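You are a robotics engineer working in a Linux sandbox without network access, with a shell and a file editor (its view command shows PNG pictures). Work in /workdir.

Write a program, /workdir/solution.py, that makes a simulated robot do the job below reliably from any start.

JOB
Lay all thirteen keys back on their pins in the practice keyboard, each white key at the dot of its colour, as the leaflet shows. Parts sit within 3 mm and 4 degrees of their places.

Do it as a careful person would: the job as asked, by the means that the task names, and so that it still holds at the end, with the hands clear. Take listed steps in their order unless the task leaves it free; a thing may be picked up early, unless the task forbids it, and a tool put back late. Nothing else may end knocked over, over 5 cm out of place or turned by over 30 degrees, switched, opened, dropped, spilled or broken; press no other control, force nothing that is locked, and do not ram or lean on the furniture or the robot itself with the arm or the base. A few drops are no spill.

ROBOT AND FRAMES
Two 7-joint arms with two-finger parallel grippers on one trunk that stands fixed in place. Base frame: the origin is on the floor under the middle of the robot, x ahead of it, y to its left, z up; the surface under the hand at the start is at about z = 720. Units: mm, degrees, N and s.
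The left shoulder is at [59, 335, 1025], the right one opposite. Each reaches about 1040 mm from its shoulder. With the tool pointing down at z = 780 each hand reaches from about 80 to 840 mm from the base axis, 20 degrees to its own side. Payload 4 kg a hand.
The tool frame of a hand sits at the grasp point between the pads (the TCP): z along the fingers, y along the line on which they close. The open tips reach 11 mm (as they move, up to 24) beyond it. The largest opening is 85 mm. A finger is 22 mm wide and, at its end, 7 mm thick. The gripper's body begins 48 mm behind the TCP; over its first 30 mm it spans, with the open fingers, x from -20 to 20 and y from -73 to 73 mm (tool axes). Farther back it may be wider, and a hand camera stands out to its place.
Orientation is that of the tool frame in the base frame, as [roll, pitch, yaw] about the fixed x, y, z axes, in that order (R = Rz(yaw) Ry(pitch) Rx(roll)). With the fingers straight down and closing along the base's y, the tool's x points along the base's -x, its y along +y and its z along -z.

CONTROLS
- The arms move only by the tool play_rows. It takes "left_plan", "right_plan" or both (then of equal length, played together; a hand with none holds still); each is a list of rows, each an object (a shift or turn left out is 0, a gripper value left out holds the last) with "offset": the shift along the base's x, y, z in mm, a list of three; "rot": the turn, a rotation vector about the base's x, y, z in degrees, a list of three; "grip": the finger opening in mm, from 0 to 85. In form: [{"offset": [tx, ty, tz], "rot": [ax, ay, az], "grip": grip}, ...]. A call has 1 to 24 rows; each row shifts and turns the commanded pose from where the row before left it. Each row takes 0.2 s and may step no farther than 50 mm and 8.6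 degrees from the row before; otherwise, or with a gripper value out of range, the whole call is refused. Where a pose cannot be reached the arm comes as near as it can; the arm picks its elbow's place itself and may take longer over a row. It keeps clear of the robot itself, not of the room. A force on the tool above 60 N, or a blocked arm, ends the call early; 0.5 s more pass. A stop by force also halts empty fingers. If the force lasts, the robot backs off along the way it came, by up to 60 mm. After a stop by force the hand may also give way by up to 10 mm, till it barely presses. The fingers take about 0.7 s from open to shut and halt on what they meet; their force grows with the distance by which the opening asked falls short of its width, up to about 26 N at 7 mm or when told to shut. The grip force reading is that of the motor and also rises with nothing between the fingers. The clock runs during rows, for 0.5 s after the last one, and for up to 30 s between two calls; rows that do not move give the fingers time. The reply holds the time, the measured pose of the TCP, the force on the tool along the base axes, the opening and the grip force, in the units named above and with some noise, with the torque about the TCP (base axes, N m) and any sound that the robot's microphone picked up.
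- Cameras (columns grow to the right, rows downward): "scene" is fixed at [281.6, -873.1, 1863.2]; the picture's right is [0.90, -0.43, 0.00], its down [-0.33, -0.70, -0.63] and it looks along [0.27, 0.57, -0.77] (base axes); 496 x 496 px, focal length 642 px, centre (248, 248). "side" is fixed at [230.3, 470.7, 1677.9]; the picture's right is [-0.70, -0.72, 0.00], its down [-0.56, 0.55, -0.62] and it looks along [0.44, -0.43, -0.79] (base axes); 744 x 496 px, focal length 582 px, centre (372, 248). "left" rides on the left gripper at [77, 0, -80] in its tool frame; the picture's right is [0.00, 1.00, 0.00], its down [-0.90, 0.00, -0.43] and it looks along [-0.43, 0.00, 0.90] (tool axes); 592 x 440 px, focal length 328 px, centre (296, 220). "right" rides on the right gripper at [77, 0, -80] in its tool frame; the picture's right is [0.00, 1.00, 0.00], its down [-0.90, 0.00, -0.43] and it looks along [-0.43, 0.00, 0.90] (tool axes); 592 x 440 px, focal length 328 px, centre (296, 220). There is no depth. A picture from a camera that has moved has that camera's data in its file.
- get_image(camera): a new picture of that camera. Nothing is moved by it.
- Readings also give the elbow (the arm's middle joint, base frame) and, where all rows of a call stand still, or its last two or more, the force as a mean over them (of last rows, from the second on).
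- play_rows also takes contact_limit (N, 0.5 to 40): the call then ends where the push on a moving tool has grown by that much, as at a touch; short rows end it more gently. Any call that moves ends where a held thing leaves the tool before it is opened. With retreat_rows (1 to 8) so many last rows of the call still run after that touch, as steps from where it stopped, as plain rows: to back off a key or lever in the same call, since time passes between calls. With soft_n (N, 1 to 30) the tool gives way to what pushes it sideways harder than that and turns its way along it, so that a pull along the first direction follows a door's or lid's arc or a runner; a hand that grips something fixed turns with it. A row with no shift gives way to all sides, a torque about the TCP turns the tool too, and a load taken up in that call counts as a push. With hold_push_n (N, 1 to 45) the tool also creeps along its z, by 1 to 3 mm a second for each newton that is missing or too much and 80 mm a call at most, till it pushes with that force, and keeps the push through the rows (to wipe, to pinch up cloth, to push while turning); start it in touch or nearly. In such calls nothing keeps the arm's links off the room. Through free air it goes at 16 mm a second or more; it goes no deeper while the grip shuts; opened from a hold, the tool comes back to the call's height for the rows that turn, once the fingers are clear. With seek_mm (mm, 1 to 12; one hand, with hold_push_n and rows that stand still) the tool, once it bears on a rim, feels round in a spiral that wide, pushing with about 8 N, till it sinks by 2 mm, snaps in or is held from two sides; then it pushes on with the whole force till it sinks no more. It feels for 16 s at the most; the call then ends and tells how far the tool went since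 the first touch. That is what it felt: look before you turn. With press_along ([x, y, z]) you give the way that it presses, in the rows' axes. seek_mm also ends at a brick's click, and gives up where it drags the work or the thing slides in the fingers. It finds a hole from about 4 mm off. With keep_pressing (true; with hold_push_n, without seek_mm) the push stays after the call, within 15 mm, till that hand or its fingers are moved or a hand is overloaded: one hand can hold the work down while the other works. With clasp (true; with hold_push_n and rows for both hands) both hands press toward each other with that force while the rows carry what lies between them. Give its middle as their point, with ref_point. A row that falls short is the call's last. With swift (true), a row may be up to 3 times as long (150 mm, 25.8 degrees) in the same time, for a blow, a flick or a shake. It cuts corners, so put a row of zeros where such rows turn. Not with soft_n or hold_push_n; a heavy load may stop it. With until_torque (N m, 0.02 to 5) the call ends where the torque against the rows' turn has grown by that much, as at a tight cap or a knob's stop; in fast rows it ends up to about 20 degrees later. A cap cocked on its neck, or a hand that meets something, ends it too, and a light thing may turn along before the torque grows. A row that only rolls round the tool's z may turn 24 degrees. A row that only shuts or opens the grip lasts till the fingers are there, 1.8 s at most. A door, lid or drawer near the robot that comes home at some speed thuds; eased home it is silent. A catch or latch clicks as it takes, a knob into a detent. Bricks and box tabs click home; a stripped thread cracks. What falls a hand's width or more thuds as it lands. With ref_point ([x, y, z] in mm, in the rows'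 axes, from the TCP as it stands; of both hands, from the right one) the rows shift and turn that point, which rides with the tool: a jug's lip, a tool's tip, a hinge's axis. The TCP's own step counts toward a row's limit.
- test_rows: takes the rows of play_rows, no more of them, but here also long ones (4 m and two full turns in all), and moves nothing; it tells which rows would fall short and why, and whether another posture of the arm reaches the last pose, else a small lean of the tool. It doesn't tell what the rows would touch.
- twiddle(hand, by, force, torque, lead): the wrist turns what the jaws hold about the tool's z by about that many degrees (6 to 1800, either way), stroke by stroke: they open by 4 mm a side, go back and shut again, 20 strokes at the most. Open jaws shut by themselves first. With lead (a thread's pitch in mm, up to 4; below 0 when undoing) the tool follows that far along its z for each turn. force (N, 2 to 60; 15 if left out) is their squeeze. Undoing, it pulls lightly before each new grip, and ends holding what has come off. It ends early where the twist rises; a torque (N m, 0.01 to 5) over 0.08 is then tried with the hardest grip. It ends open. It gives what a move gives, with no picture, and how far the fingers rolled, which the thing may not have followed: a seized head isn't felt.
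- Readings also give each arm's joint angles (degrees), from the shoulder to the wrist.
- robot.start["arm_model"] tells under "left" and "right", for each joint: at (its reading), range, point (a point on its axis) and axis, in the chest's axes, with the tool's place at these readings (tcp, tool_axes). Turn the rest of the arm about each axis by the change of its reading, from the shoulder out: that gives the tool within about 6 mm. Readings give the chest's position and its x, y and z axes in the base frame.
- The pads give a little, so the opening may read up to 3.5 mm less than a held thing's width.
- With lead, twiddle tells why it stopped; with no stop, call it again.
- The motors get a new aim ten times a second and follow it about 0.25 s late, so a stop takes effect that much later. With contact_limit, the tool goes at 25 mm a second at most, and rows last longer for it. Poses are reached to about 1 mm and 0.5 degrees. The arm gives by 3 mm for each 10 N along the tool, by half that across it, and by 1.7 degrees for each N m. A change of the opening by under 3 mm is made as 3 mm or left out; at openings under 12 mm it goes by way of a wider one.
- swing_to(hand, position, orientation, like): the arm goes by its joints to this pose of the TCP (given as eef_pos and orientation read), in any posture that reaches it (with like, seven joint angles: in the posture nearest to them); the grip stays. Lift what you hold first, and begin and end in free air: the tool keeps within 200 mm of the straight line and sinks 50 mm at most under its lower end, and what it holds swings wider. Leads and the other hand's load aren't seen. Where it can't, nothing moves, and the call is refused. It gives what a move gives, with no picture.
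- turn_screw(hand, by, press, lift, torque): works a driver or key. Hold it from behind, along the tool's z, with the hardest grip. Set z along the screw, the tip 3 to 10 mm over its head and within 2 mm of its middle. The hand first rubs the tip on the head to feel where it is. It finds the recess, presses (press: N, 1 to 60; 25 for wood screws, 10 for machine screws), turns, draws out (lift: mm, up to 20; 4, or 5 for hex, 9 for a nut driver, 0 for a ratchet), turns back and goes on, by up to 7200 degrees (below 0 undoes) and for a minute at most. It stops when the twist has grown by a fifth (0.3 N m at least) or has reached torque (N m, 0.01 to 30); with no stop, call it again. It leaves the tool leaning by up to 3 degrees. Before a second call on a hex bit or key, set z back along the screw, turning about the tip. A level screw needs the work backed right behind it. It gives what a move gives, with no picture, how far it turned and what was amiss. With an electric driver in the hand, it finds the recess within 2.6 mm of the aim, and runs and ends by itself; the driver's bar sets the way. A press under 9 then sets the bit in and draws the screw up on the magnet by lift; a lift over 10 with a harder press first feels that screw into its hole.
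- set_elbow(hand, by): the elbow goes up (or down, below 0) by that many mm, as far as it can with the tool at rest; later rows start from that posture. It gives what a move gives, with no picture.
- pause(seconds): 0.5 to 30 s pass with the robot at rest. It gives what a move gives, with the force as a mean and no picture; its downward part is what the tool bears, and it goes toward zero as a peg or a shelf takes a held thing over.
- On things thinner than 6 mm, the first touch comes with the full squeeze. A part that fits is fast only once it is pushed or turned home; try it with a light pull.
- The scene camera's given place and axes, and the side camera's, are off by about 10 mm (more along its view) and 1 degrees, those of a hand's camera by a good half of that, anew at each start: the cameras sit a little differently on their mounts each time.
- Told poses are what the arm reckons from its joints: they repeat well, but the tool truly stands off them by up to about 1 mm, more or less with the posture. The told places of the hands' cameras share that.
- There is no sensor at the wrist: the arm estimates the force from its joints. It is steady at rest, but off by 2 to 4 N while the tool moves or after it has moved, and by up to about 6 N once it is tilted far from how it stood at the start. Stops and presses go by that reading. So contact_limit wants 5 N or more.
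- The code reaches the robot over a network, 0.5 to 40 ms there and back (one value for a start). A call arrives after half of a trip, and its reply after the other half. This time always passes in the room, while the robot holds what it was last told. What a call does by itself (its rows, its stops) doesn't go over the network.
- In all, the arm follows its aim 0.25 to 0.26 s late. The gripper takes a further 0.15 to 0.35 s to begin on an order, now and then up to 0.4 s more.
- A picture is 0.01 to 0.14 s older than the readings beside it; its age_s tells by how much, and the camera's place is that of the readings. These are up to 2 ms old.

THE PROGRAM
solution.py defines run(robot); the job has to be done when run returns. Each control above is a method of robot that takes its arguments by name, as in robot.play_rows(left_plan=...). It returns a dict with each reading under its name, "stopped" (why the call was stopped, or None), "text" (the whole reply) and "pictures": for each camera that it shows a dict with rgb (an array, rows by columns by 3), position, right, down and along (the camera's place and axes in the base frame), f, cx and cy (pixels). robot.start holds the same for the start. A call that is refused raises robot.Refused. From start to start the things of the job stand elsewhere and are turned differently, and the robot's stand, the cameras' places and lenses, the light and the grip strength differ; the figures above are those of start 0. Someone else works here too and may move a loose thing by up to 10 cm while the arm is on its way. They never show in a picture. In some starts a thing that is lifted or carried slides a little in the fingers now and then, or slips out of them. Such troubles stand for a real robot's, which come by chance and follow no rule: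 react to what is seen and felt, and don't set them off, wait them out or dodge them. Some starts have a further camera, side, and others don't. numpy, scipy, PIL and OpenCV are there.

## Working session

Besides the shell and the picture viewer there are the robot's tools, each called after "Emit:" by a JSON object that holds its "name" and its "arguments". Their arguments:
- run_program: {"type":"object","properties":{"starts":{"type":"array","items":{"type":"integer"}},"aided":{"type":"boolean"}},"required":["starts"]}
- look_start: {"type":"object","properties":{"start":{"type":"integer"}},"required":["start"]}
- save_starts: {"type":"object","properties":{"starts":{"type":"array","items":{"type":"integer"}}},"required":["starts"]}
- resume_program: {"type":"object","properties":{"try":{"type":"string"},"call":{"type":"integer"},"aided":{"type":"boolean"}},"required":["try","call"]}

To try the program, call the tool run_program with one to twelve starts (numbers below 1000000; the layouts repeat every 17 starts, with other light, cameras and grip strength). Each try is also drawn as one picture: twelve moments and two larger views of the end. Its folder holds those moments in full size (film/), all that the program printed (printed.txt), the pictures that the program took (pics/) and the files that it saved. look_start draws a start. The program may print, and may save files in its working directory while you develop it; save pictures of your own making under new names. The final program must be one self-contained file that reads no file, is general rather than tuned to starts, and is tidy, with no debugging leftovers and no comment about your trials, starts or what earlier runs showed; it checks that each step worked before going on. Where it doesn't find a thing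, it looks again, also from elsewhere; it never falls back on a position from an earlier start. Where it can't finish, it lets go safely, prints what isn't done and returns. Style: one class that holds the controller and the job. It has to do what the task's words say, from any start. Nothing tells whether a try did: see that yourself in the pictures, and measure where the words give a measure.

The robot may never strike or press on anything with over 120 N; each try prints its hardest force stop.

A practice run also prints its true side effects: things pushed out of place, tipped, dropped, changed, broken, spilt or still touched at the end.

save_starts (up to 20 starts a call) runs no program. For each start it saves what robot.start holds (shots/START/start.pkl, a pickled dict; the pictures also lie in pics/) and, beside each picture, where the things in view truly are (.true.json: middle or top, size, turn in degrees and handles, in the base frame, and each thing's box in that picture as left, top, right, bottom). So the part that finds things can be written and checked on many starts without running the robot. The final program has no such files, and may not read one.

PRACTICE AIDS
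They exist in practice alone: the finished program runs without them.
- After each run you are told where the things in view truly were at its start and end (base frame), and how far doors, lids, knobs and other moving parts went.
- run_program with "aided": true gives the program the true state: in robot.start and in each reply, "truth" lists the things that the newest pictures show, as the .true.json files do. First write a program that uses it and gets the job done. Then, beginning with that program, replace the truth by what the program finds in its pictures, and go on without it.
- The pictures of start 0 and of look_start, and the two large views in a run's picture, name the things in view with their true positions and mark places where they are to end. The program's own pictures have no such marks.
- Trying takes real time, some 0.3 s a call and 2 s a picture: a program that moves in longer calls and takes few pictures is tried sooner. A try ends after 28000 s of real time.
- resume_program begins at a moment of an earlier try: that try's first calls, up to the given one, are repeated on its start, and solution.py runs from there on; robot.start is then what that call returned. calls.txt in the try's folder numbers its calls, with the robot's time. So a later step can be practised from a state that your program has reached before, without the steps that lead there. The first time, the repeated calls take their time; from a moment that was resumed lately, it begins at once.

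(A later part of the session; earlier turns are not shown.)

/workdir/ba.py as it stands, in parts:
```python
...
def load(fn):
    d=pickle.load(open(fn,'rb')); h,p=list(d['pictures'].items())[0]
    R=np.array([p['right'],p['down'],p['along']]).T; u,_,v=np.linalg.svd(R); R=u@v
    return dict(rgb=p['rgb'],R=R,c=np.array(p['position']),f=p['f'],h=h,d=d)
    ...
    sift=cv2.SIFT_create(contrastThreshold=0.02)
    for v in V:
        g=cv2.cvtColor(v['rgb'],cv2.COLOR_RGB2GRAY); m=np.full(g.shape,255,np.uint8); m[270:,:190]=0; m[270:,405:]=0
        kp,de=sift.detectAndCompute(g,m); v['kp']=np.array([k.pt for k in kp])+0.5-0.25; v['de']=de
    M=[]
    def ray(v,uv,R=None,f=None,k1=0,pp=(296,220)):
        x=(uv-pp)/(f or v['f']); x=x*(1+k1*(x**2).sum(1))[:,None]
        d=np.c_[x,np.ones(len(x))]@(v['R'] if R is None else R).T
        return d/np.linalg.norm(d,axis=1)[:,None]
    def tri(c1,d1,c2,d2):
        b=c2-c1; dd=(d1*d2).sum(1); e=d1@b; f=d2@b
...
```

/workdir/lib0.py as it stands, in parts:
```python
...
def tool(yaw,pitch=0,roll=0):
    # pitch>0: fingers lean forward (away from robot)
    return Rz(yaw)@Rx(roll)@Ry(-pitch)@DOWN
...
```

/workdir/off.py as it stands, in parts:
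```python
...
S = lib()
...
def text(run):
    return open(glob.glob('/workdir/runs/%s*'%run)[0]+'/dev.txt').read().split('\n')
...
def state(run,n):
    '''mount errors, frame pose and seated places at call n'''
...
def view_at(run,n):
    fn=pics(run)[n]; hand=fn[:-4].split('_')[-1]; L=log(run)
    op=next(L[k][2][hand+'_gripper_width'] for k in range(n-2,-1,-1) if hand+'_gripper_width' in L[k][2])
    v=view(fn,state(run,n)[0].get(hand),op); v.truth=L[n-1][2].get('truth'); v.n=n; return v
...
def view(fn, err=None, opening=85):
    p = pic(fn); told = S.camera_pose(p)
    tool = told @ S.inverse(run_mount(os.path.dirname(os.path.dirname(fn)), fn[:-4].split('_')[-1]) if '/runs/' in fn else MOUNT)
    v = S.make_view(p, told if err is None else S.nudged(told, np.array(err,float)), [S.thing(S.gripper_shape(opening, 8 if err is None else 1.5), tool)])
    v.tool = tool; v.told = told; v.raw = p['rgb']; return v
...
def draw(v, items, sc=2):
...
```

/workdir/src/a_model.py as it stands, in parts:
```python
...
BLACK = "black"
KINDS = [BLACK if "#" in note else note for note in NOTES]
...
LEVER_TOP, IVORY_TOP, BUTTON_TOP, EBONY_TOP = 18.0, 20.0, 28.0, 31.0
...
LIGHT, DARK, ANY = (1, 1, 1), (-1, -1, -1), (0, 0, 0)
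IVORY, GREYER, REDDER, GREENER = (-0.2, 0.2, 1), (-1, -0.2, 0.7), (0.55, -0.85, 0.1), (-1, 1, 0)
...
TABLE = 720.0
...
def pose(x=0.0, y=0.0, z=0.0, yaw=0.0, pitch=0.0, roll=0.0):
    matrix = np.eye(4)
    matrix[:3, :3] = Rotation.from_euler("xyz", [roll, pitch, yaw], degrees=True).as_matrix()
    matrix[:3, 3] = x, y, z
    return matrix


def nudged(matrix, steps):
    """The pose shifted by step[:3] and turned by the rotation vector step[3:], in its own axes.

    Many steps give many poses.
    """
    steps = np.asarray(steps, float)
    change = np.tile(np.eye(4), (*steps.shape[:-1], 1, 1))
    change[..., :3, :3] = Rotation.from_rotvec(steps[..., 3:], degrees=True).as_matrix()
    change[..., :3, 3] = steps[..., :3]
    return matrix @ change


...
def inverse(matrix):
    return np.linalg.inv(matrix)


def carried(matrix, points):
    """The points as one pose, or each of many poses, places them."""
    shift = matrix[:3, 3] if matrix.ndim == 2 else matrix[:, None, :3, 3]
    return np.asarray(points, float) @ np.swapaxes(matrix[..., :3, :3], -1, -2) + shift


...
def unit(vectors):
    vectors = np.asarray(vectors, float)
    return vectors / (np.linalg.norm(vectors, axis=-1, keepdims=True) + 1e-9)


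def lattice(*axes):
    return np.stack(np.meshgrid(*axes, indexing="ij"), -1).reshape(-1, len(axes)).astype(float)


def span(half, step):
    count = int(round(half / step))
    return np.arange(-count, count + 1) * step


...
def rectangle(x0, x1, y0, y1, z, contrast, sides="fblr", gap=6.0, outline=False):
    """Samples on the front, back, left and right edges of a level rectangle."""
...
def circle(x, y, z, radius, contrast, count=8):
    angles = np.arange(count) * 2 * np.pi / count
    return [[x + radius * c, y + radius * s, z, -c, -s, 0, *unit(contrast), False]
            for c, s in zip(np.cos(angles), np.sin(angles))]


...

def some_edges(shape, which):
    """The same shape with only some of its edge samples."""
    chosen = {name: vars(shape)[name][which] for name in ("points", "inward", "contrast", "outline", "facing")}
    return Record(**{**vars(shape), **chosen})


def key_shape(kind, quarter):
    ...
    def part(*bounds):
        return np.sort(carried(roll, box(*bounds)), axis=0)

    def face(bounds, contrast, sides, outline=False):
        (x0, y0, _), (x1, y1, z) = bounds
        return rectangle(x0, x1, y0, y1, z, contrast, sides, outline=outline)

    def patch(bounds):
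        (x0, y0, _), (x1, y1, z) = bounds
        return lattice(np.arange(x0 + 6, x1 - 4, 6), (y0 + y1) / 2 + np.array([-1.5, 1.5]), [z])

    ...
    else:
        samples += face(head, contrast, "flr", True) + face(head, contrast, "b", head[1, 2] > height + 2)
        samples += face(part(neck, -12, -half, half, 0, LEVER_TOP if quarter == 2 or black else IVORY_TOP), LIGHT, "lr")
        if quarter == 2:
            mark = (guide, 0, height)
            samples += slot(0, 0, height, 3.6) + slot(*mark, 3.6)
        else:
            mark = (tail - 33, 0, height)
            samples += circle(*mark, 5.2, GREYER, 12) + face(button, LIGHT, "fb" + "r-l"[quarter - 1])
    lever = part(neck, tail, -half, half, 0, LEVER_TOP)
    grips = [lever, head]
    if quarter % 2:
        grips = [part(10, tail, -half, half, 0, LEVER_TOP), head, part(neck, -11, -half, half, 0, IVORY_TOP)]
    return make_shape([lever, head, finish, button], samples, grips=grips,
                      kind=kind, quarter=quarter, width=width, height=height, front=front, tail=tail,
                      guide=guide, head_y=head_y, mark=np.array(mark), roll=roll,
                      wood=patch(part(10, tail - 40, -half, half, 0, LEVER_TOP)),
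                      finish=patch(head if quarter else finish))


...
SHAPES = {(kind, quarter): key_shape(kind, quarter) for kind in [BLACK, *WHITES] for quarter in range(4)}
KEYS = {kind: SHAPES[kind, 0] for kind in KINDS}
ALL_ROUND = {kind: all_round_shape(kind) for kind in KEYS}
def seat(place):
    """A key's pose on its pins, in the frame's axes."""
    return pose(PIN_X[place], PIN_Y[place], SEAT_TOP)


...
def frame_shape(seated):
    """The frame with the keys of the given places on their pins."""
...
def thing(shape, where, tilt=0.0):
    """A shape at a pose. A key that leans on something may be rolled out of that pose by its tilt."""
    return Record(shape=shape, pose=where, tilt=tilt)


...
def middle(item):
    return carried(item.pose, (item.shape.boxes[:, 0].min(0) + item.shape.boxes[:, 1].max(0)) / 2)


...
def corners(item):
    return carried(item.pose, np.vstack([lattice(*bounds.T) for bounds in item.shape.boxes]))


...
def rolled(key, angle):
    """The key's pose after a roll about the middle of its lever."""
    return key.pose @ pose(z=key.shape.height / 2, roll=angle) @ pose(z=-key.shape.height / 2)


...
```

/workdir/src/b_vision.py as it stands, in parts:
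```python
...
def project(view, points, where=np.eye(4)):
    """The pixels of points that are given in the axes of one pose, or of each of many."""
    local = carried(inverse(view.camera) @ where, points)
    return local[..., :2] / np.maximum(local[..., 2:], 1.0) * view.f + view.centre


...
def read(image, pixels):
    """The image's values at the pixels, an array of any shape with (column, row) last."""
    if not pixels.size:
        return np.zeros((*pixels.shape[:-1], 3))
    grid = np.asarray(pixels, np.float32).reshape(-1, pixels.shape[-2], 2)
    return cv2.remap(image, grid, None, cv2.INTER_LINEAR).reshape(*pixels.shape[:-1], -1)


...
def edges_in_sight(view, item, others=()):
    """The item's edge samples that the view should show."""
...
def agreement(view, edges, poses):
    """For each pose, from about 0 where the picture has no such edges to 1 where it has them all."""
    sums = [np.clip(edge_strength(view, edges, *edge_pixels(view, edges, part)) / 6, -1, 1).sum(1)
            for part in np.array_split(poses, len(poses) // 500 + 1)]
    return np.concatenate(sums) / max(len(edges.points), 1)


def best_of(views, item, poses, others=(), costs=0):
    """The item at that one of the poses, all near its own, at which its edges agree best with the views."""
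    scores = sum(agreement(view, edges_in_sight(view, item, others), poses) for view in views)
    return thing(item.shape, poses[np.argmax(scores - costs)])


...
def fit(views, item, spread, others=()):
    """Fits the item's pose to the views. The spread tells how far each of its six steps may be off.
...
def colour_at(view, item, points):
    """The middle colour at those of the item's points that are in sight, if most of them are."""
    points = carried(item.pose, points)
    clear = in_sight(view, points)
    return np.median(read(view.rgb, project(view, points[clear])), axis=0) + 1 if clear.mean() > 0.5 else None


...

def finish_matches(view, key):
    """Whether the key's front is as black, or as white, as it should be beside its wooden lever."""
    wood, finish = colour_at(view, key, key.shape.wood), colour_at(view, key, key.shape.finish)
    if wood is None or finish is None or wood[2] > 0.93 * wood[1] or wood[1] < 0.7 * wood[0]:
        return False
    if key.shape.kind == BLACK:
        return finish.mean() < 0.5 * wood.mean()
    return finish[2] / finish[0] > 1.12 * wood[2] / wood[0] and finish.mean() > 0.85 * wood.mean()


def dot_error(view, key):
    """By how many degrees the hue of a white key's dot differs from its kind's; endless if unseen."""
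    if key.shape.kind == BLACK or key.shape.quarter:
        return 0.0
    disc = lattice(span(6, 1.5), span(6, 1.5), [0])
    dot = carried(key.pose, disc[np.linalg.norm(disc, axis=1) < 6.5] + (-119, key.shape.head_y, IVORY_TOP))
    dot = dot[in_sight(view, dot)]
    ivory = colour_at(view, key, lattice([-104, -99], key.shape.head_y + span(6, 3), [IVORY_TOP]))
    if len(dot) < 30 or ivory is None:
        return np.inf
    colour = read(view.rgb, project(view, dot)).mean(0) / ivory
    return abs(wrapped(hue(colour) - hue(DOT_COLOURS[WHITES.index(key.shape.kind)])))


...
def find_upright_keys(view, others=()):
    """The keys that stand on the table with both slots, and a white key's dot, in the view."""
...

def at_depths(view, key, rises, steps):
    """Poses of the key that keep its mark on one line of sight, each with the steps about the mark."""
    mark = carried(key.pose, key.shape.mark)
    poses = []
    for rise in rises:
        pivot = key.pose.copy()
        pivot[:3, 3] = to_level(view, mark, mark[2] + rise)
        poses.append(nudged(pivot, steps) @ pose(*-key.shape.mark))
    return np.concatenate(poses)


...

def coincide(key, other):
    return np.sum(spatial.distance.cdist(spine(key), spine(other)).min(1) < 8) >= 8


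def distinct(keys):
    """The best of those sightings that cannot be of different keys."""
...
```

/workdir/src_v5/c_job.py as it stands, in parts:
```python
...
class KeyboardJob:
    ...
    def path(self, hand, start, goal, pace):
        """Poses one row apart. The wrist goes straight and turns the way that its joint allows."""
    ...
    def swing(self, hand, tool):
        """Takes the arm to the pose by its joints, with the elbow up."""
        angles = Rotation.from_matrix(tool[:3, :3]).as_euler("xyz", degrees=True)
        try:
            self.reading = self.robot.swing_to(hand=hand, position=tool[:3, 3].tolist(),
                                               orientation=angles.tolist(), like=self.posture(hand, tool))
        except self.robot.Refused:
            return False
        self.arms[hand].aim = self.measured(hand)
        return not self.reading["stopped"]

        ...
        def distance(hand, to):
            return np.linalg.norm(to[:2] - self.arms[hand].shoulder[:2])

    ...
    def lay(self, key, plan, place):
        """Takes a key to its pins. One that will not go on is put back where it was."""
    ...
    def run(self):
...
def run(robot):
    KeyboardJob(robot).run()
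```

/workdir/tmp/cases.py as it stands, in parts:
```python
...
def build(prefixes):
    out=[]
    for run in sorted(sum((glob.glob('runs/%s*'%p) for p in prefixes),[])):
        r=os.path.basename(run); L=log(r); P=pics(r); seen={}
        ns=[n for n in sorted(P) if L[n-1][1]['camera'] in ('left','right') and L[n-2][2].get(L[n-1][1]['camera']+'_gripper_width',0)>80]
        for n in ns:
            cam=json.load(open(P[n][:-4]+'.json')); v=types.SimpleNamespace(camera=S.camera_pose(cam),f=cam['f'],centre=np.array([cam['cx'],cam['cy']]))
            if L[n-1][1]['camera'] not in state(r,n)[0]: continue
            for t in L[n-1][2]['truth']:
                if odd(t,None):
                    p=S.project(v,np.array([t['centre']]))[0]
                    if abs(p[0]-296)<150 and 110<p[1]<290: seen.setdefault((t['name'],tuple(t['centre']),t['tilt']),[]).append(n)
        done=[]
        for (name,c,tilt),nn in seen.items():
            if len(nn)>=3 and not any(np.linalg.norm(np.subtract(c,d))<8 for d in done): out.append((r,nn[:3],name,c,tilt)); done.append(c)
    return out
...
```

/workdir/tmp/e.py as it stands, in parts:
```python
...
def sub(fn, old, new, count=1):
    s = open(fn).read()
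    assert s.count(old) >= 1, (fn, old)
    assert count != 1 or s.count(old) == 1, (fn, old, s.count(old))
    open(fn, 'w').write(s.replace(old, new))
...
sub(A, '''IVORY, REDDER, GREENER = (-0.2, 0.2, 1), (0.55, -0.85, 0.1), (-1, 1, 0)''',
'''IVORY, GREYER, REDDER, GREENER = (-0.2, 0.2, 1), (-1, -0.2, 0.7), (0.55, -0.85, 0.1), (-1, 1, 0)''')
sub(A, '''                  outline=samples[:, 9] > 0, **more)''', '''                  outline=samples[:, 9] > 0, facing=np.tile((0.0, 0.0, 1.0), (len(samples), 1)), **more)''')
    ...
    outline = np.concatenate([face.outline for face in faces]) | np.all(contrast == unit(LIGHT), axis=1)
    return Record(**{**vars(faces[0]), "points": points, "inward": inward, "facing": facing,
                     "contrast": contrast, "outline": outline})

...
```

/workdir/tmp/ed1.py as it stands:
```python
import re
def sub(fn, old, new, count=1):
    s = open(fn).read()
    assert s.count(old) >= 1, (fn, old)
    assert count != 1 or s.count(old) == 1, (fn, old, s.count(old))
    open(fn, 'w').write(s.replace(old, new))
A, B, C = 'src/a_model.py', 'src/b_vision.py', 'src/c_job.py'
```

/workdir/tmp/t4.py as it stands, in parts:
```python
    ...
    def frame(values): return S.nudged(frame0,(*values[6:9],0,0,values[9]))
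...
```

View /workdir/tmp/m.png

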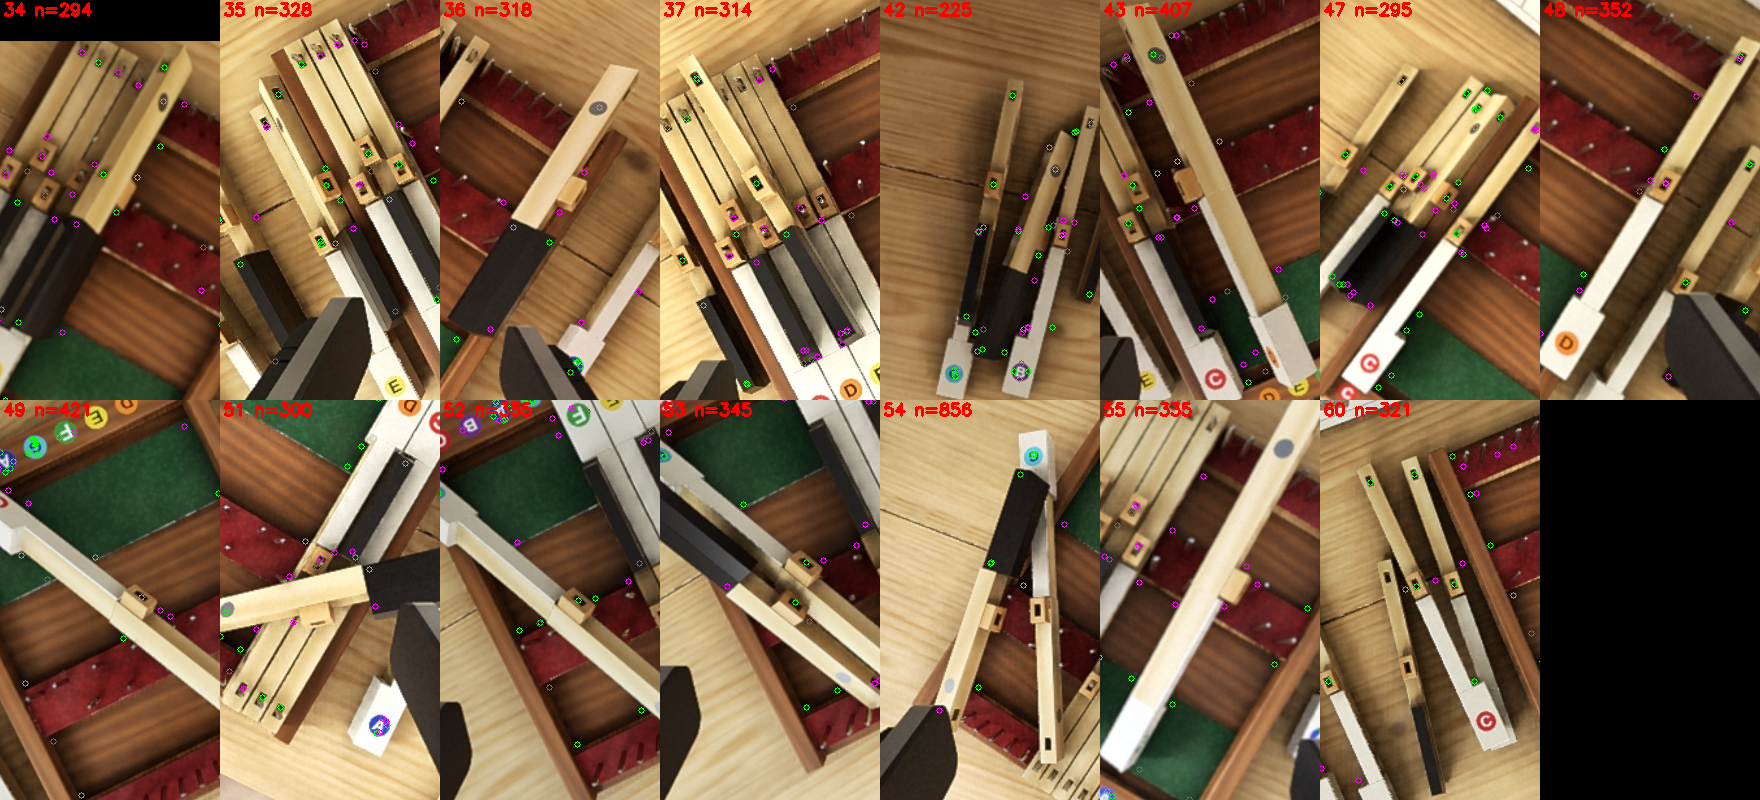

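```bash
cd /workdir && cat > tmp/newfind.py <<'EOF'
def spottiness(view):
    """An image of how much each pixel is a small dark or grey spot with wood on all sides."""
    red, green, blue = np.moveaxis(view.rgb, -1, 0)
    wood = np.maximum(np.minimum(red, green) - 0.7 * blue, 0) / (cv2.GaussianBlur(green, (0, 0), 10) + 80)
    walls = []
    for angle in np.arange(8) * np.pi / 4:
        end = int(round(9 + 9 * np.cos(angle))), int(round(9 + 9 * np.sin(angle)))
        walls.append(cv2.dilate(wood, cv2.line(np.zeros((19, 19), np.uint8), (9, 9), end, 1)))
    return np.sqrt(cv2.GaussianBlur(np.min(walls, axis=0) - wood, (0, 0), 2))


def find_marks(views, centre):
    """The points above the table at which the views agree on such a spot, the clearest first."""
    grid = centre[0] + span(240, 2), centre[1] + span(240, 2), np.arange(TABLE, TABLE + 96, 4)
    points = lattice(*grid).reshape(len(grid[0]), -1, 3)
    votes = np.sort([read(spottiness(view), project(view, points))[..., 0] for view in views], axis=0)
    votes = votes[:-1].sum(0).reshape([len(axis) for axis in grid])
    peaks = (votes == ndimage.maximum_filter(votes, (5, 5, 9))) & (votes > 0.2)
    peaks[..., :2] = False
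    return points.reshape(*votes.shape, 3)[peaks][np.argsort(-votes[peaks])]


def about_mark(shape, marks, turns):
    """Poses, in a key's own axes, with the mark on the shape's top face at each point and turned by each angle."""
    poses = np.tile(np.eye(4), (len(turns), 1, 1))
    poses[:, :3, :3], poses[:, :3, 3] = Rotation.from_euler("xyz", turns, degrees=True).as_matrix(), marks
    return poses @ pose(*-shape.mark) @ shape.roll


def headings_from(views, mark, kind):
    """The headings in which wood, and then ebony or ivory, run from a mark as they would along a key."""
    angles = np.arange(0, 360, 1.0)
    reach = np.r_[np.linspace(14, 46, 8), np.linspace(*((114, 158) if kind == BLACK else (188, 208)), 8)]
    fits = []
    for pitch in (-10, 0, 10):
        rays = Rotation.from_euler("yz", lattice([pitch], angles), degrees=True).apply((-1, 0, 0))
        colours = np.array([read(view.rgb, project(view, mark + rays[:, None] * reach[:, None])) for view in views]) + 1
        fits.append(finish_fits(kind, np.median(colours[:, :, :8], axis=2), np.median(colours[:, :, 8:], axis=2)).sum(0))
    return angles[np.max(fits, axis=0) >= 2]


def finish_fits(kind, wood, finish):
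    wooden = (wood[..., 2] < 0.93 * wood[..., 1]) & (wood[..., 1] > 0.7 * wood[..., 0])
    light = finish.mean(-1) / wood.mean(-1)
    if kind == BLACK:
        return wooden & (light < 0.5)
    return wooden & (light > 0.7) & (finish[..., 2] / finish[..., 0] > 1.12 * wood[..., 2] / wood[..., 0])


def find_fallen_keys(views, centre, kinds, known):
    marks = find_marks(views, centre)
    for key in known:
        marks = marks[spatial.distance.cdist(marks / (1, 1, 2), carried(key.pose, [key.shape.mark, (0, 0, BUTTON_TOP)]) / (1, 1, 2)).min(1) > 6]
    found = []
    for black in {kind == BLACK for kind in kinds}:
        alike = [kind for kind in kinds if (kind == BLACK) == black]
        shape, rough = ALL_ROUND[alike[0]], []
        for mark in marks[:30]:
            headings = headings_from(views, mark, alike[0])
            for group in np.split(headings, np.flatnonzero(np.diff(headings // 30)) + 1) if len(headings) else ():
                for quarter, roll in product(range(4), (-30, 0, 30)):
                    poses = about_mark(SHAPES[alike[0], quarter], mark, lattice([roll], (-10, 0, 10), group))
                    edges = edges_in_sight(views[0], thing(some_edges(shape, slice(None, None, 2)), poses[len(poses) // 2]))
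                    scores = agreement(views[0], edges, poses) * min(len(edges.points) / 30, 1)
                    rough.append((scores.max(), poses[scores.argmax()], mark))
        for _, where, mark in sorted(rough, key=lambda r: -r[0])[:NR]:
            key = thing(shape, where)
            pivot = carried(inverse(where), mark)
            for turns in (lattice([0], span(14, 2), span(1.5, 0.5)), lattice(span(24, 8), span(2, 1), span(0.5, 0.5))):
                angles = Rotation.from_matrix(key.pose[:3, :3]).as_euler("xyz", degrees=True)
                poses = np.tile(np.eye(4), (len(turns), 1, 1))
                poses[:, :3, :3], poses[:, :3, 3] = Rotation.from_euler("xyz", angles + turns, degrees=True).as_matrix(), mark
                key = best_of(views, key, poses @ pose(*-pivot))
            key = fit(views, key, (3, 3, 3, 10, 2, 2))
            key.merit = key.score
            found.append(key)
    return sorted(found, key=lambda key: -key.merit)
NR=12
EOF
cat > tmp/t36.py <<'EOF'
import sys,time; sys.path.insert(0,'/workdir')
from off import *
if os.path.exists('tmp/newfind.py'): exec(open('tmp/newfind.py').read(),S.__dict__)
C=pickle.load(open('tmp/cases.pkl','rb'))
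def setup(i):
    r,ns,name,c,tilt=C[i]
    V=[view_at(r,n) for n in ns]; _,frame,seated=state(r,ns[0]); kb=S.thing(S.frame_shape(seated),frame)
    up=S.distinct([k for v in V for k in S.find_upright_keys(v,[kb])])
    up=[k for k in up if any(np.linalg.norm(S.middle(k)-t['centre'])<6 and t['tilt']<3 for v in V for t in v.truth)]
    known=[S.thing(S.KEYS[S.KINDS[p]],frame@S.seat(p)) for p in seated]+up
    kind='black'
    if name[0]=='w':
        for l in text(r):
            m=re.match(r'#(\d+) t\d+ (?:lay|relay|roll|drag)\((.*?)/',l)
            if m and int(m.group(1))<=ns[0]+6 and m.group(2)!='black' and ('False' in l or ' lay(' not in l): kind=m.group(2)
        if kind=='black': kind='high C'
    return V,np.array(c),kind,known,tilt
if __name__=='__main__':
  ok=0; T=[]; sc=[]
  sel=[int(a) for a in sys.argv[1:]] or range(len(C))
  for i in sel:
    V,c,kind,known,tilt=setup(i)
    t=time.time(); F=S.find_fallen_keys(V,c,[kind],known); T.append(time.time()-t)
    F=[f for f in F if not any(S.coincide(f,k) for k in known)]
    err=[(np.linalg.norm(S.middle(f)-c),np.degrees(np.arccos(f.pose[2,2]))-tilt) for f in F]
    good=[f.merit for f,(d,a) in zip(F,err) if d<4.5 and abs(a)<20]; bad=[f.merit for f,(d,a) in zip(F,err) if d>25]
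    first=bool(F) and err[0][0]<4.5 and abs(err[0][1])<20; ok+=first
    sc.append((max(good,default=0),max(bad,default=0)))
    if not first or F[0].merit<0.7: print(i,C[i][0][9:],C[i][1][0],kind,'z%d t%d'%(c[2],tilt),'best %.2f d%.1f a%.0f'%(F[0].merit,*err[0]) if F else None,'good %.2f bad %.2f'%sc[-1])
  sc=np.array(sc); print(ok,len(sel),'time',np.mean(T).round(1),np.max(T).round(1),'good',np.percentile(sc[sc[:,0]>0,0],[0,10,50]),'bad',np.percentile(sc[:,1],[50,90,100]))
EOF
timeout 570 python3 tmp/t36.py
```

```text
(no output)
```

```bash
cd /workdir && timeout 570 python3 -u -c "
import cProfile,pstats,sys,runpy
sys.argv=['x','0','34','35','47']
cProfile.run('runpy.run_path(\"tmp/t36.py\",run_name=\"__main__\")','/tmp/p')
pstats.Stats('/tmp/p').sort_stats('cumtime').print_stats(14)" | cut -c1-130 | grep -v '^$'
```

```text
35 85 157 black z747 t36 best 0.40 d33.4 a-30 good 0.00 bad 0.40
47 89 148 black z749 t38 best 0.85 d252.2 a-3 good 0.63 bad 0.85
2 4 time 4.6 5.4 good [0.63 0.69 0.91] bad [0.69 0.82 0.85]
Sun Jan  3 22:25:16 2027    /tmp/p
         25455953 function calls (25435175 primitive calls) in 50.609 seconds
   Ordered by: cumulative time
   List reduced from 2840 to 14 due to restriction <14>
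   ncalls  tottime  percall  cumtime  percall filename:lineno(function)
    552/1    0.007    0.000   50.610   50.610 {built-in method builtins.exec}
        1    0.000    0.000   50.610   50.610 <string>:1(<module>)
        1    0.000    0.000   50.610   50.610 <frozen runpy>:269(run_path)
        1    0.000    0.000   50.607   50.607 <frozen runpy>:91(_run_module_code)
        1    0.000    0.000   50.607   50.607 <frozen runpy>:65(_run_code)
        1    0.007    0.007   50.607   50.607 tmp/t36.py:1(<module>)
        4    0.001    0.000   31.348    7.837 tmp/t36.py:5(setup)
       12    0.144    0.012   30.891    2.574 sol:549(find_upright_keys)
    69122    4.192    0.000   25.065    0.000 sol:388(in_sight)
    20828    0.698    0.000   21.437    0.001 sol:403(edges_in_sight)
     1756    0.476    0.000   20.212    0.012 sol:468(fit)
        4    0.149    0.037   18.528    4.632 <string>:50(find_fallen_keys)
   972896   17.241    0.000   17.241    0.000 {method 'reduce' of 'numpy.ufunc' objects}
     7408    0.382    0.000   13.830    0.002 sol:447(match_edges)
```

```bash
cd /workdir && python3 - <<'EOF'
s=open('tmp/t36.py').read()
s=s.replace("""    up=S.distinct([k for v in V for k in S.find_upright_keys(v,[kb])])
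    up=[k for k in up if any(np.linalg.norm(S.middle(k)-t['centre'])<6 and t['tilt']<3 for v in V for t in v.truth)]
""","""    up={}
    for v in V:
        for t in v.truth:
            if t['name'] in ('white key','black key') and t['tilt']<3 and t['centre'][2]<738:
                sh=S.KEYS['D' if t['name'][0]=='w' else 'black']
                ks=[S.thing(sh,S.pose(*t['centre'][:2],720,t['yaw']+90)@S.pose(*-(S.middle(S.thing(sh,np.eye(4)))*(1,1,0)))@S.pose(y=y)) for y in ((0,) if sh.kind=='black' else (-3,0,3))]
                up[tuple(t['centre'])]=ks
    up=sum(up.values(),[])
""")
s=s.replace("    F=[f for f in F if not any(S.coincide(f,k) for k in known)]\n","    F=[f for f in F if not any(S.coincide(f,k) for k in known) and not any(np.linalg.norm(S.middle(f)-t['centre'])<6<np.linalg.norm(c-t['centre']) for v in V for t in v.truth)]\n    pickle.dump([(f.shape.kind,f.pose,f.merit) for f in F[:3]],open('tmp/res%d.pkl'%i,'wb'))\n")
open('tmp/t36.py','w').write(s)
EOF
cat > tmp/both.sh <<'EOF'
export OMP_NUM_THREADS=1 OPENBLAS_NUM_THREADS=1
N=$(python3 -c "import pickle;print(len(pickle.load(open('/workdir/tmp/cases.pkl','rb')))-1)")
timeout 560 python3 -u tmp/t36.py $(seq 0 2 $N) > tmp/o0.txt 2>&1 &
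timeout 560 python3 -u tmp/t36.py $(seq 1 2 $N) > tmp/o1.txt 2>&1; wait; cat tmp/o0.txt tmp/o1.txt
EOF
bash tmp/both.sh
```

```text
6 69 472 high C z731 t90 best 0.92 d9.0 a-1 good 0.91 bad 0.53
42 87 87 black z762 t6 best 0.74 d225.9 a0 good 0.69 bad 0.74
46 89 148 black z737 t17 best 0.84 d271.5 a15 good 0.76 bad 0.84
48 89 233 D z764 t15 best 0.95 d5.2 a3 good 0.00 bad 0.42
54 92 746 black z780 t59 best 0.68 d159.3 a-51 good 0.00 bad 0.68
28 33 time 3.7 5.4 good [0.69 0.77 0.9 ] bad [0.56 0.73 0.84]
23 84 124 black z726 t90 best 0.87 d175.8 a-13 good 0.83 bad 0.87
35 85 157 black z747 t36 best 0.40 d33.4 a-30 good 0.00 bad 0.40
41 87 71 black z732 t122 best 0.74 d214.4 a28 good 0.63 bad 0.74
43 87 246 D z787 t64 best 0.45 d211.3 a49 good 0.00 bad 0.45
47 89 148 black z749 t38 best 0.85 d252.2 a-3 good 0.63 bad 0.85
53 92 554 black z786 t53 best 0.53 d24.5 a-39 good 0.00 bad 0.43
55 95 176 F z777 t71 best 0.67 d160.0 a-51 good 0.00 bad 0.67
57 95 323 A z730 t90 best 0.76 d7.6 a8 good 0.00 bad 0.42
61 97 106 low C z728 t90 best 0.87 d8.1 a3 good 0.00 bad 0.46
63 99 64 low C z731 t90 best 0.77 d10.0 a9 good 0.75 bad 0.42
22 32 time 3.5 5.3 good [0.63 0.79 0.92] bad [0.54 0.76 0.87]
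```

```bash
cd /workdir && cat > tmp/t37.py <<'EOF'
import sys; sys.path.insert(0,'/workdir'); sys.path.insert(0,'/workdir/tmp')
from t36 import *
ims=[]
for i in map(int,sys.argv[1:]):
    V,c,kind,known,tilt=setup(i); R=pickle.load(open('tmp/res%d.pkl'%i,'rb'))
    v=V[0]; im=draw(v,[S.thing(S.ALL_ROUND[k],p) for k,p,m in R[:1]],1)[...,::-1].copy()
    cv2.circle(im,tuple(S.project(v,c[None])[0].astype(int)),5,(0,0,255),2); cv2.putText(im,str(i),(3,15),0,0.55,(0,0,255),2); ims.append(im[:400])
while len(ims)%3: ims.append(ims[0]*0)
cv2.imwrite('tmp/m.png',np.vstack([np.hstack(ims[i:i+3]) for i in range(0,len(ims),3)]))
EOF
python3 tmp/t37.py 42 46 23 41 43 55
```

```text
(no output)
```

View /workdir/tmp/m.png

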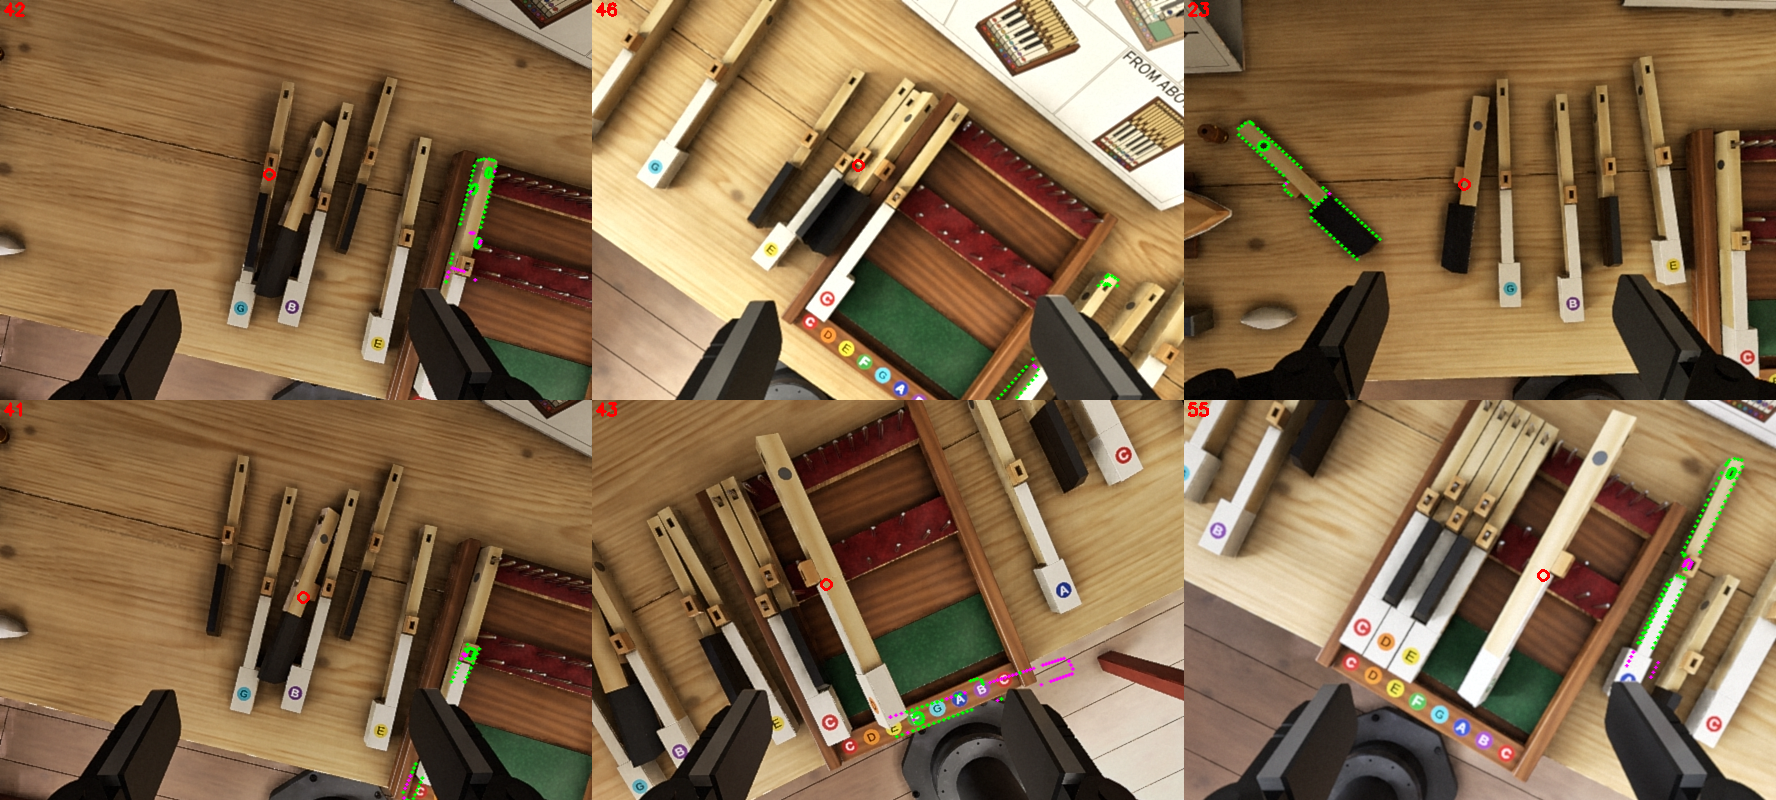

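```bash
cd /workdir && cat > tmp/t38.py <<'EOF'
import sys; sys.path.insert(0,'/workdir'); sys.path.insert(0,'/workdir/tmp')
from t36 import *
ims=[]
for i in map(int,sys.argv[1:]):
    V,c,kind,known,tilt=setup(i); R=pickle.load(open('tmp/res%d.pkl'%i,'rb'))
    for v in V:
        im=draw(v,[S.thing(S.ALL_ROUND[k],p) for k,p,m in R[:1]],2)[...,::-1].copy(); p=(S.project(v,c[None])[0]*2).astype(int)
        im=np.pad(im,((600,600),(600,600),(0,0)))[p[1]+600-330:p[1]+600+330,p[0]+600-70:p[0]+600+70].copy(); cv2.putText(im,str(i),(3,15),0,0.55,(0,0,255),2); ims.append(im)
cv2.imwrite('tmp/m.png',np.hstack(ims))
EOF
python3 tmp/t38.py 6 57 61 63
```

```text
(no output)
```

View /workdir/tmp/m.png

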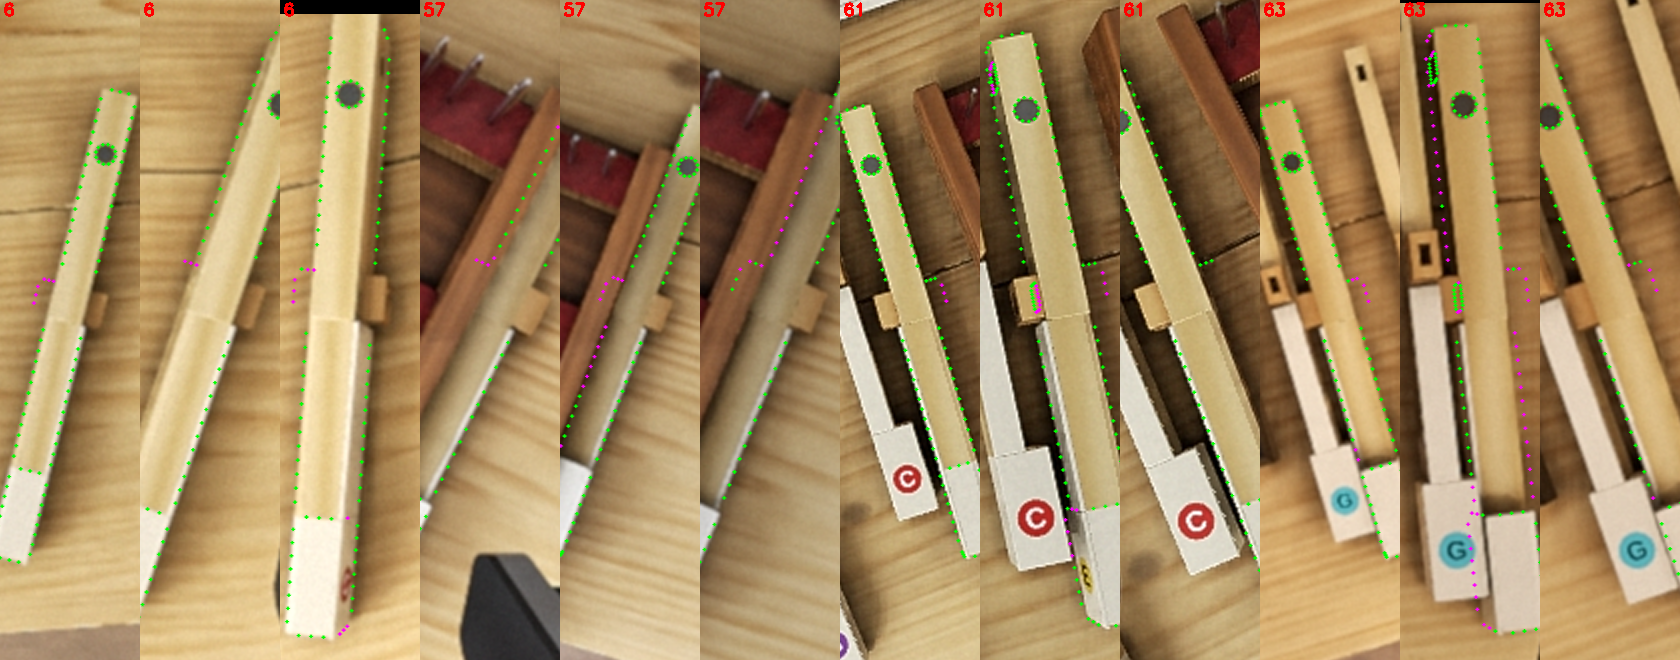

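```bash
cd /workdir && cat tmp/ed1.py > tmp/e.py && cat >> tmp/e.py <<'EOF'
sub(A, '''IVORY, GREYER, REDDER, GREENER = (-0.2, 0.2, 1), (-1, -0.2, 0.7), (0.55, -0.85, 0.1), (-1, 1, 0)''',
'''IVORY, GREYER, BROWNER = (-0.2, 0.2, 1), (-1, -0.2, 0.7), (1, -0.2, -1)
REDDER, GREENER = (0.55, -0.85, 0.1), (-1, 1, 0)''')
sub(A, '''    def face(bounds, contrast, sides, outline=False):
        (x0, y0, _), (x1, y1, z) = bounds
        return rectangle(x0, x1, y0, y1, z, contrast, sides, outline=outline)''', '''    def face(bounds, contrast, sides, outline=False, gap=6.0):
        (x0, y0, _), (x1, y1, z) = bounds
        return rectangle(x0, x1, y0, y1, z, contrast, sides, gap, outline)''')
sub(A, '''face(button, LIGHT, "fb" + "r-l"[quarter - 1])''', '''face(button, BROWNER, "fblr", gap=3)
            samples += [] if black else face(finish, IVORY, "lr")''')
s = open(B).read()
a, b = s.index('def at_depths'), s.index('def coincide')
s = s[:a] + '''def spottiness(view):
    """An image of how much each pixel is a small dark or grey spot with wood on all sides."""
    red, green, blue = np.moveaxis(view.rgb, -1, 0)
    wood = np.maximum(np.minimum(red, green) - 0.7 * blue, 0) / (cv2.GaussianBlur(green, (0, 0), 10) + 80)
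    walls = []
    for angle in np.arange(8) * np.pi / 4:
        end = round(9 + 9 * np.cos(angle)), round(9 + 9 * np.sin(angle))
        walls.append(cv2.dilate(wood, cv2.line(np.zeros((19, 19), np.uint8), (9, 9), end, 1)))
    return np.sqrt(cv2.GaussianBlur(np.min(walls, axis=0) - wood, (0, 0), 2))


def stray_marks(views, centre, known):
    """Points round the centre at which the views agree on a spot that no known key explains, the clearest first."""
    axes = centre[0] + span(240, 2), centre[1] + span(240, 2), np.arange(TABLE, TABLE + 96, 4)
    points = lattice(*axes)
    votes = np.sort([read(spottiness(view), project(view, points).reshape(len(axes[0]), -1, 2)) for view in views], 0)
    votes = votes[:-1].sum(0).reshape([len(axis) for axis in axes])
    peaks = ((votes == ndimage.maximum_filter(votes, (5, 5, 9))) & (votes > 0.2)).ravel() & (points[:, 2] > TABLE + 6)
    marks = points[peaks][np.argsort(-votes.ravel()[peaks])]
    for key in known:
        faces = [SHAPES[key.shape.kind, quarter] for quarter in range(4)]
        own = [(0, 0, BUTTON_TOP), *(carried(inverse(face.roll), face.mark) for face in faces)]
        own = carried(rolled(key, key.tilt) @ key.shape.roll, own)
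        marks = marks[spatial.distance.cdist(marks / (1, 1, 2), own / (1, 1, 2)).min(1) > 6]
    return marks


def headings_from(views, mark, kind):
    """The headings in which wood, and then ebony or ivory, run from a mark as they would along a key."""
    headings = np.arange(360)
    reach = np.r_[np.linspace(14, 46, 8), np.linspace(*((114, 158) if kind == BLACK else (188, 208)), 8)]
    points = carried(turned_at(mark, lattice([0], span(10, 10), headings)), lattice(-reach, [0], [0]))
    colours = np.array([read(view.rgb, project(view, points)) for view in views]) + 1
    votes = is_finish(kind, np.median(colours[:, :, :8], axis=2), np.median(colours[:, :, 8:], axis=2)).sum(0)
    return headings[votes.reshape(-1, 360).max(0) >= 2]


def rough_poses(views, marks, kind):
    """The likeliest ways for a key to lie with a slot or a weight at one of the marks, with that mark."""
    sparse, found = some_edges(ALL_ROUND[kind], slice(None, None, 2)), []
    for mark in marks:
        headings = headings_from(views, mark, kind)
        for sector, quarter, roll in product(set(headings // 30), range(4), span(30, 30)):
            face = SHAPES[kind, quarter]
            turns = lattice([roll], span(10, 10), headings[headings // 30 == sector])
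            poses = turned_at(mark, turns) @ pose(*-face.mark) @ face.roll
            edges = edges_in_sight(views[0], thing(sparse, poses[len(poses) // 2]))
            scores = agreement(views[0], edges, poses) * min(len(edges.points) / 40, 1)
            found.append((scores.max(), poses[scores.argmax()], mark))
    return [way[1:] for way in sorted(found, key=lambda way: -way[0])[:14]]


def fit_fallen_key(views, kind, where):
    """A key's fit to several views, with a merit that also weighs how much was seen and the colour of its dot."""
    key = fit(views, thing(ALL_ROUND[kind], where), (3, 3, 3, 10, 2, 2))
    error = min(dot_error(view, key) for view in views)
    key.merit = key.score * min(key.count / 75, 1) - (0.15 if 28 < error < np.inf else 0)
    return key


def find_fallen_keys(views, marks, kinds):
    """Keys in any posture that have a slot or a weight at one of the marks. The kinds are all white, or black."""
    found = []
    for where, mark in rough_poses(views, marks, kinds[0]):
        pivot = pose(*-carried(inverse(where), mark))
        for turns in (lattice([0], span(14, 2), span(1.5, 0.5)), lattice(span(24, 8), span(2, 1), span(0.5, 0.5))):
            where = best_of(views, thing(ALL_ROUND[kinds[0]], where), turned_at(mark, angles_of(where) + turns) @ pivot).pose
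        found.append(fit_fallen_key(views, kinds[0], where))
    return distinct(fit_fallen_key(views, kind, rolled(key, flip))
                    for key, kind, flip in product(distinct(found)[:3], kinds, (0, 180)) if key.merit > 0.45)


''' + s[b:]
a, b = s.index('def finish_matches'), s.index('def dot_error')
s = s[:a] + '''def is_finish(kind, wood, finish):
    """Whether the first colours are of wood, and the second as black or as white beside them as the kind's."""
    wooden = (wood[..., 2] < 0.93 * wood[..., 1]) & (wood[..., 1] > 0.7 * wood[..., 0])
    light = finish.mean(-1) / wood.mean(-1)
    if kind == BLACK:
        return wooden & (light < 0.5)
    return wooden & (light > 0.8) & (finish[..., 2] / finish[..., 0] > 1.12 * wood[..., 2] / wood[..., 0])


def finish_matches(view, key):
    wood, finish = colour_at(view, key, key.shape.wood), colour_at(view, key, key.shape.finish)
    return wood is not None and finish is not None and is_finish(key.shape.kind, wood, finish)


''' + s[b:]
open(B, 'w').write(s)
sub(A, '''def nudged(matrix, steps):''', '''def turned_at(point, angles):
    """Poses at one point, one for each row of roll, pitch and yaw."""
    poses = np.tile(pose(*point), (len(angles), 1, 1))
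    poses[:, :3, :3] = Rotation.from_euler("xyz", angles, degrees=True).as_matrix()
    return poses


def angles_of(matrix):
    """A pose's roll, pitch and yaw."""
    return Rotation.from_matrix(matrix[:3, :3]).as_euler("xyz", degrees=True)


def nudged(matrix, steps):''')
sub(C, '''        angles = Rotation.from_matrix(tool[:3, :3]).as_euler("xyz", degrees=True)
''', '')
sub(C, '''orientation=angles.tolist()''', '''orientation=angles_of(tool).tolist()''')
EOF
python3 tmp/e.py; rm tmp/newfind.py; sed -i 's/F=S.find_fallen_keys(V,c,\[kind\],known)/F=S.find_fallen_keys(V,S.stray_marks(V,c,known)[:30],[kind] if kind=="black" else [kind,"E","A"])/' tmp/t36.py
# use search views rather than inspection views
python3 - <<'EOF'
s=open('/workdir/tmp/cases.py').read()
s=s.replace("        for n in ns:\n","        insp={int(m) for l in text(r) for m in re.findall(r'frame_in\\(view(\\d+)',l)}\n        for n in ns:\n            if n in insp: continue\n")
open('/workdir/tmp/cases.py','w').write(s)
EOF
python3 tmp/cases.py 015 016; bash tmp/both.sh
```

```text
64 14
42 87 87 black z762 t6 best 0.68 d226.0 a0 good 0.68 bad 0.68
52 92 353 G z782 t50 best 0.66 d1.5 a-1 good 0.66 bad 0.00
56 95 327 A z730 t90 best 0.61 d1.1 a-1 good 0.61 bad 0.00
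31 32 time 4.1 5.6 good [0.61 0.71 0.84] bad [0.   0.53 0.68]
15 79 255 F z727 t90 best 0.92 d7.2 a-2 good 0.00 bad 0.00
35 85 163 black z747 t36 None good 0.00 bad 0.00
41 87 71 black z732 t122 best 0.62 d1.1 a3 good 0.62 bad 0.47
47 89 148 black z749 t38 best 0.61 d4.2 a13 good 0.61 bad 0.47
49 92 71 low C z778 t47 best 0.67 d3.2 a-1 good 0.67 bad 0.00
53 92 560 black z786 t53 best 0.54 d8.9 a7 good 0.00 bad 0.47
55 95 213 F z727 t90 best 0.83 d10.4 a-2 good 0.00 bad 0.00
28 32 time 3.9 5.4 good [0.61 0.69 0.86] bad [0.   0.47 0.56]
```

```bash
cd /workdir && cat tmp/ed1.py > tmp/e.py && cat >> tmp/e.py <<'EOF'
sub(A, '''    return Record(**{**vars(faces[0]), "points": points, "inward": inward, "facing": facing,
                     "contrast": contrast, "outline": outline})''', '''    cores = {name: vars(faces[0])[name] * (1, 1, 0) + (0, 0, LEVER_TOP / 2) for name in ("wood", "finish")}
    if kind != BLACK:
        cores["finish"] = lattice(range(-135, -93, 3), [faces[0].head_y], [LEVER_TOP / 2])
    return changed(faces[0], points=points, inward=inward, facing=facing, contrast=contrast, outline=outline, **cores)''')
sub(A, '''def some_edges(shape, which):
    """The same shape with only some of its edge samples."""
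    chosen = {name: vars(shape)[name][which] for name in ("points", "inward", "contrast", "outline", "facing")}
    return Record(**{**vars(shape), **chosen})''', '''def changed(record, **fields):
    return Record(**{**vars(record), **fields})


def some_edges(shape, which):
    """The same shape with only some of its edge samples."""
    fields = ("points", "inward", "facing", "contrast", "outline")
    return changed(shape, **{name: vars(shape)[name][which] for name in fields})''')
sub(A, '''                      wood=patch(part(10, tail - 40, -half, half, 0, LEVER_TOP)),
                      finish=patch(head if quarter else finish))''', '''                      wood=patch(part(10, tail - 40, -half, half, 0, LEVER_TOP)), finish=patch(finish))''')
s = open(B).read()
a, b = s.index('def fit_fallen_key'), s.index('def coincide')
s = s[:a] + '''def fit_fallen_key(views, kind, where, others):
    """A key's fit to several views. Its merit also weighs how much was seen, its colours and its height."""
    key = fit(views, thing(ALL_ROUND[kind], where), (3, 3, 3, 10, 2, 2), others)
    wrong_dot = 28 < min(dot_error(view, key) for view in views) < np.inf
    sunk = max(TABLE - 2 - corners(key)[:, 2].min(), 0)
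    key.merit = key.score * min(key.count / 70, 1) - 0.15 * wrong_dot - 0.03 * sunk
    key.merit *= any(finish_matches(view, key) for view in views)
    return key


def find_fallen_keys(views, marks, kinds, others):
    """Keys in any posture that have a slot or a weight at one of the marks. The kinds are all white, or black."""
    found = []
    for where, mark in rough_poses(views, marks, kinds[0]):
        key, pivot = thing(ALL_ROUND[kinds[0]], where), pose(*-carried(inverse(where), mark))
        for turns in (lattice([0], span(14, 2), span(1.5, 0.5)), lattice(span(24, 8), span(2, 1), span(0.5, 0.5))):
            key = best_of(views, key, turned_at(mark, angles_of(key.pose) + turns) @ pivot)
        found.append(fit_fallen_key(views, kinds[0], key.pose, others))
    return distinct(fit_fallen_key(views, kind, rolled(key, flip), others)
                    for key, kind, flip in product(distinct(found)[:3], kinds, (0, 180)) if key.merit > 0.4)


''' + s[b:]
open(B, 'w').write(s)
sub(B, '''    if key.shape.kind == BLACK or key.shape.quarter:
        return 0.0
''', '''    if key.shape.kind == BLACK:
        return 0.0
''')
sub(B, '''    if len(dot) < 30 or ivory is None:''', '''    if len(dot) < 30 or ivory is None or unit(view.camera[:3, 3] - dot[0]) @ key.pose[:3, 2] < 0.4:''')
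EOF
python3 tmp/e.py; sed -i 's/\[kind,"E","A"\])/[kind,"E","A"],V[0].others)/; s/^    kind=.black.$/    V[0].others=[kb]+up[::3]; kind="black"/' tmp/t36.py; bash tmp/both.sh; python3 tmp/t38.py 35 53 52 56 || true
```

```text
6 69 472 high C z731 t90 best 0.84 d6.4 a4 good 0.00 bad 0.00
28 84 316 E z731 t90 None good 0.00 bad 0.00
42 87 87 black z762 t6 best 0.68 d0.3 a-0 good 0.68 bad 0.00
52 92 353 G z782 t50 best 0.66 d1.5 a-1 good 0.66 bad 0.00
30 32 time 5.5 7.1 good [0.66 0.75 0.84] bad [0.   0.46 0.64]
35 85 163 black z747 t36 best 0.48 d4.5 a23 good 0.00 bad 0.48
37 85 499 black z792 t1 best 0.65 d0.7 a0 good 0.65 bad 0.45
41 87 71 black z732 t122 best 0.57 d1.6 a4 good 0.57 bad 0.48
47 89 148 black z749 t38 best 0.61 d4.0 a13 good 0.61 bad 0.00
49 92 71 low C z778 t47 best 0.67 d3.2 a-1 good 0.67 bad 0.00
53 92 560 black z786 t53 best 0.54 d8.9 a7 good 0.00 bad 0.43
30 32 time 5.5 7.1 good [0.57 0.66 0.86] bad [0.   0.39 0.48]
```

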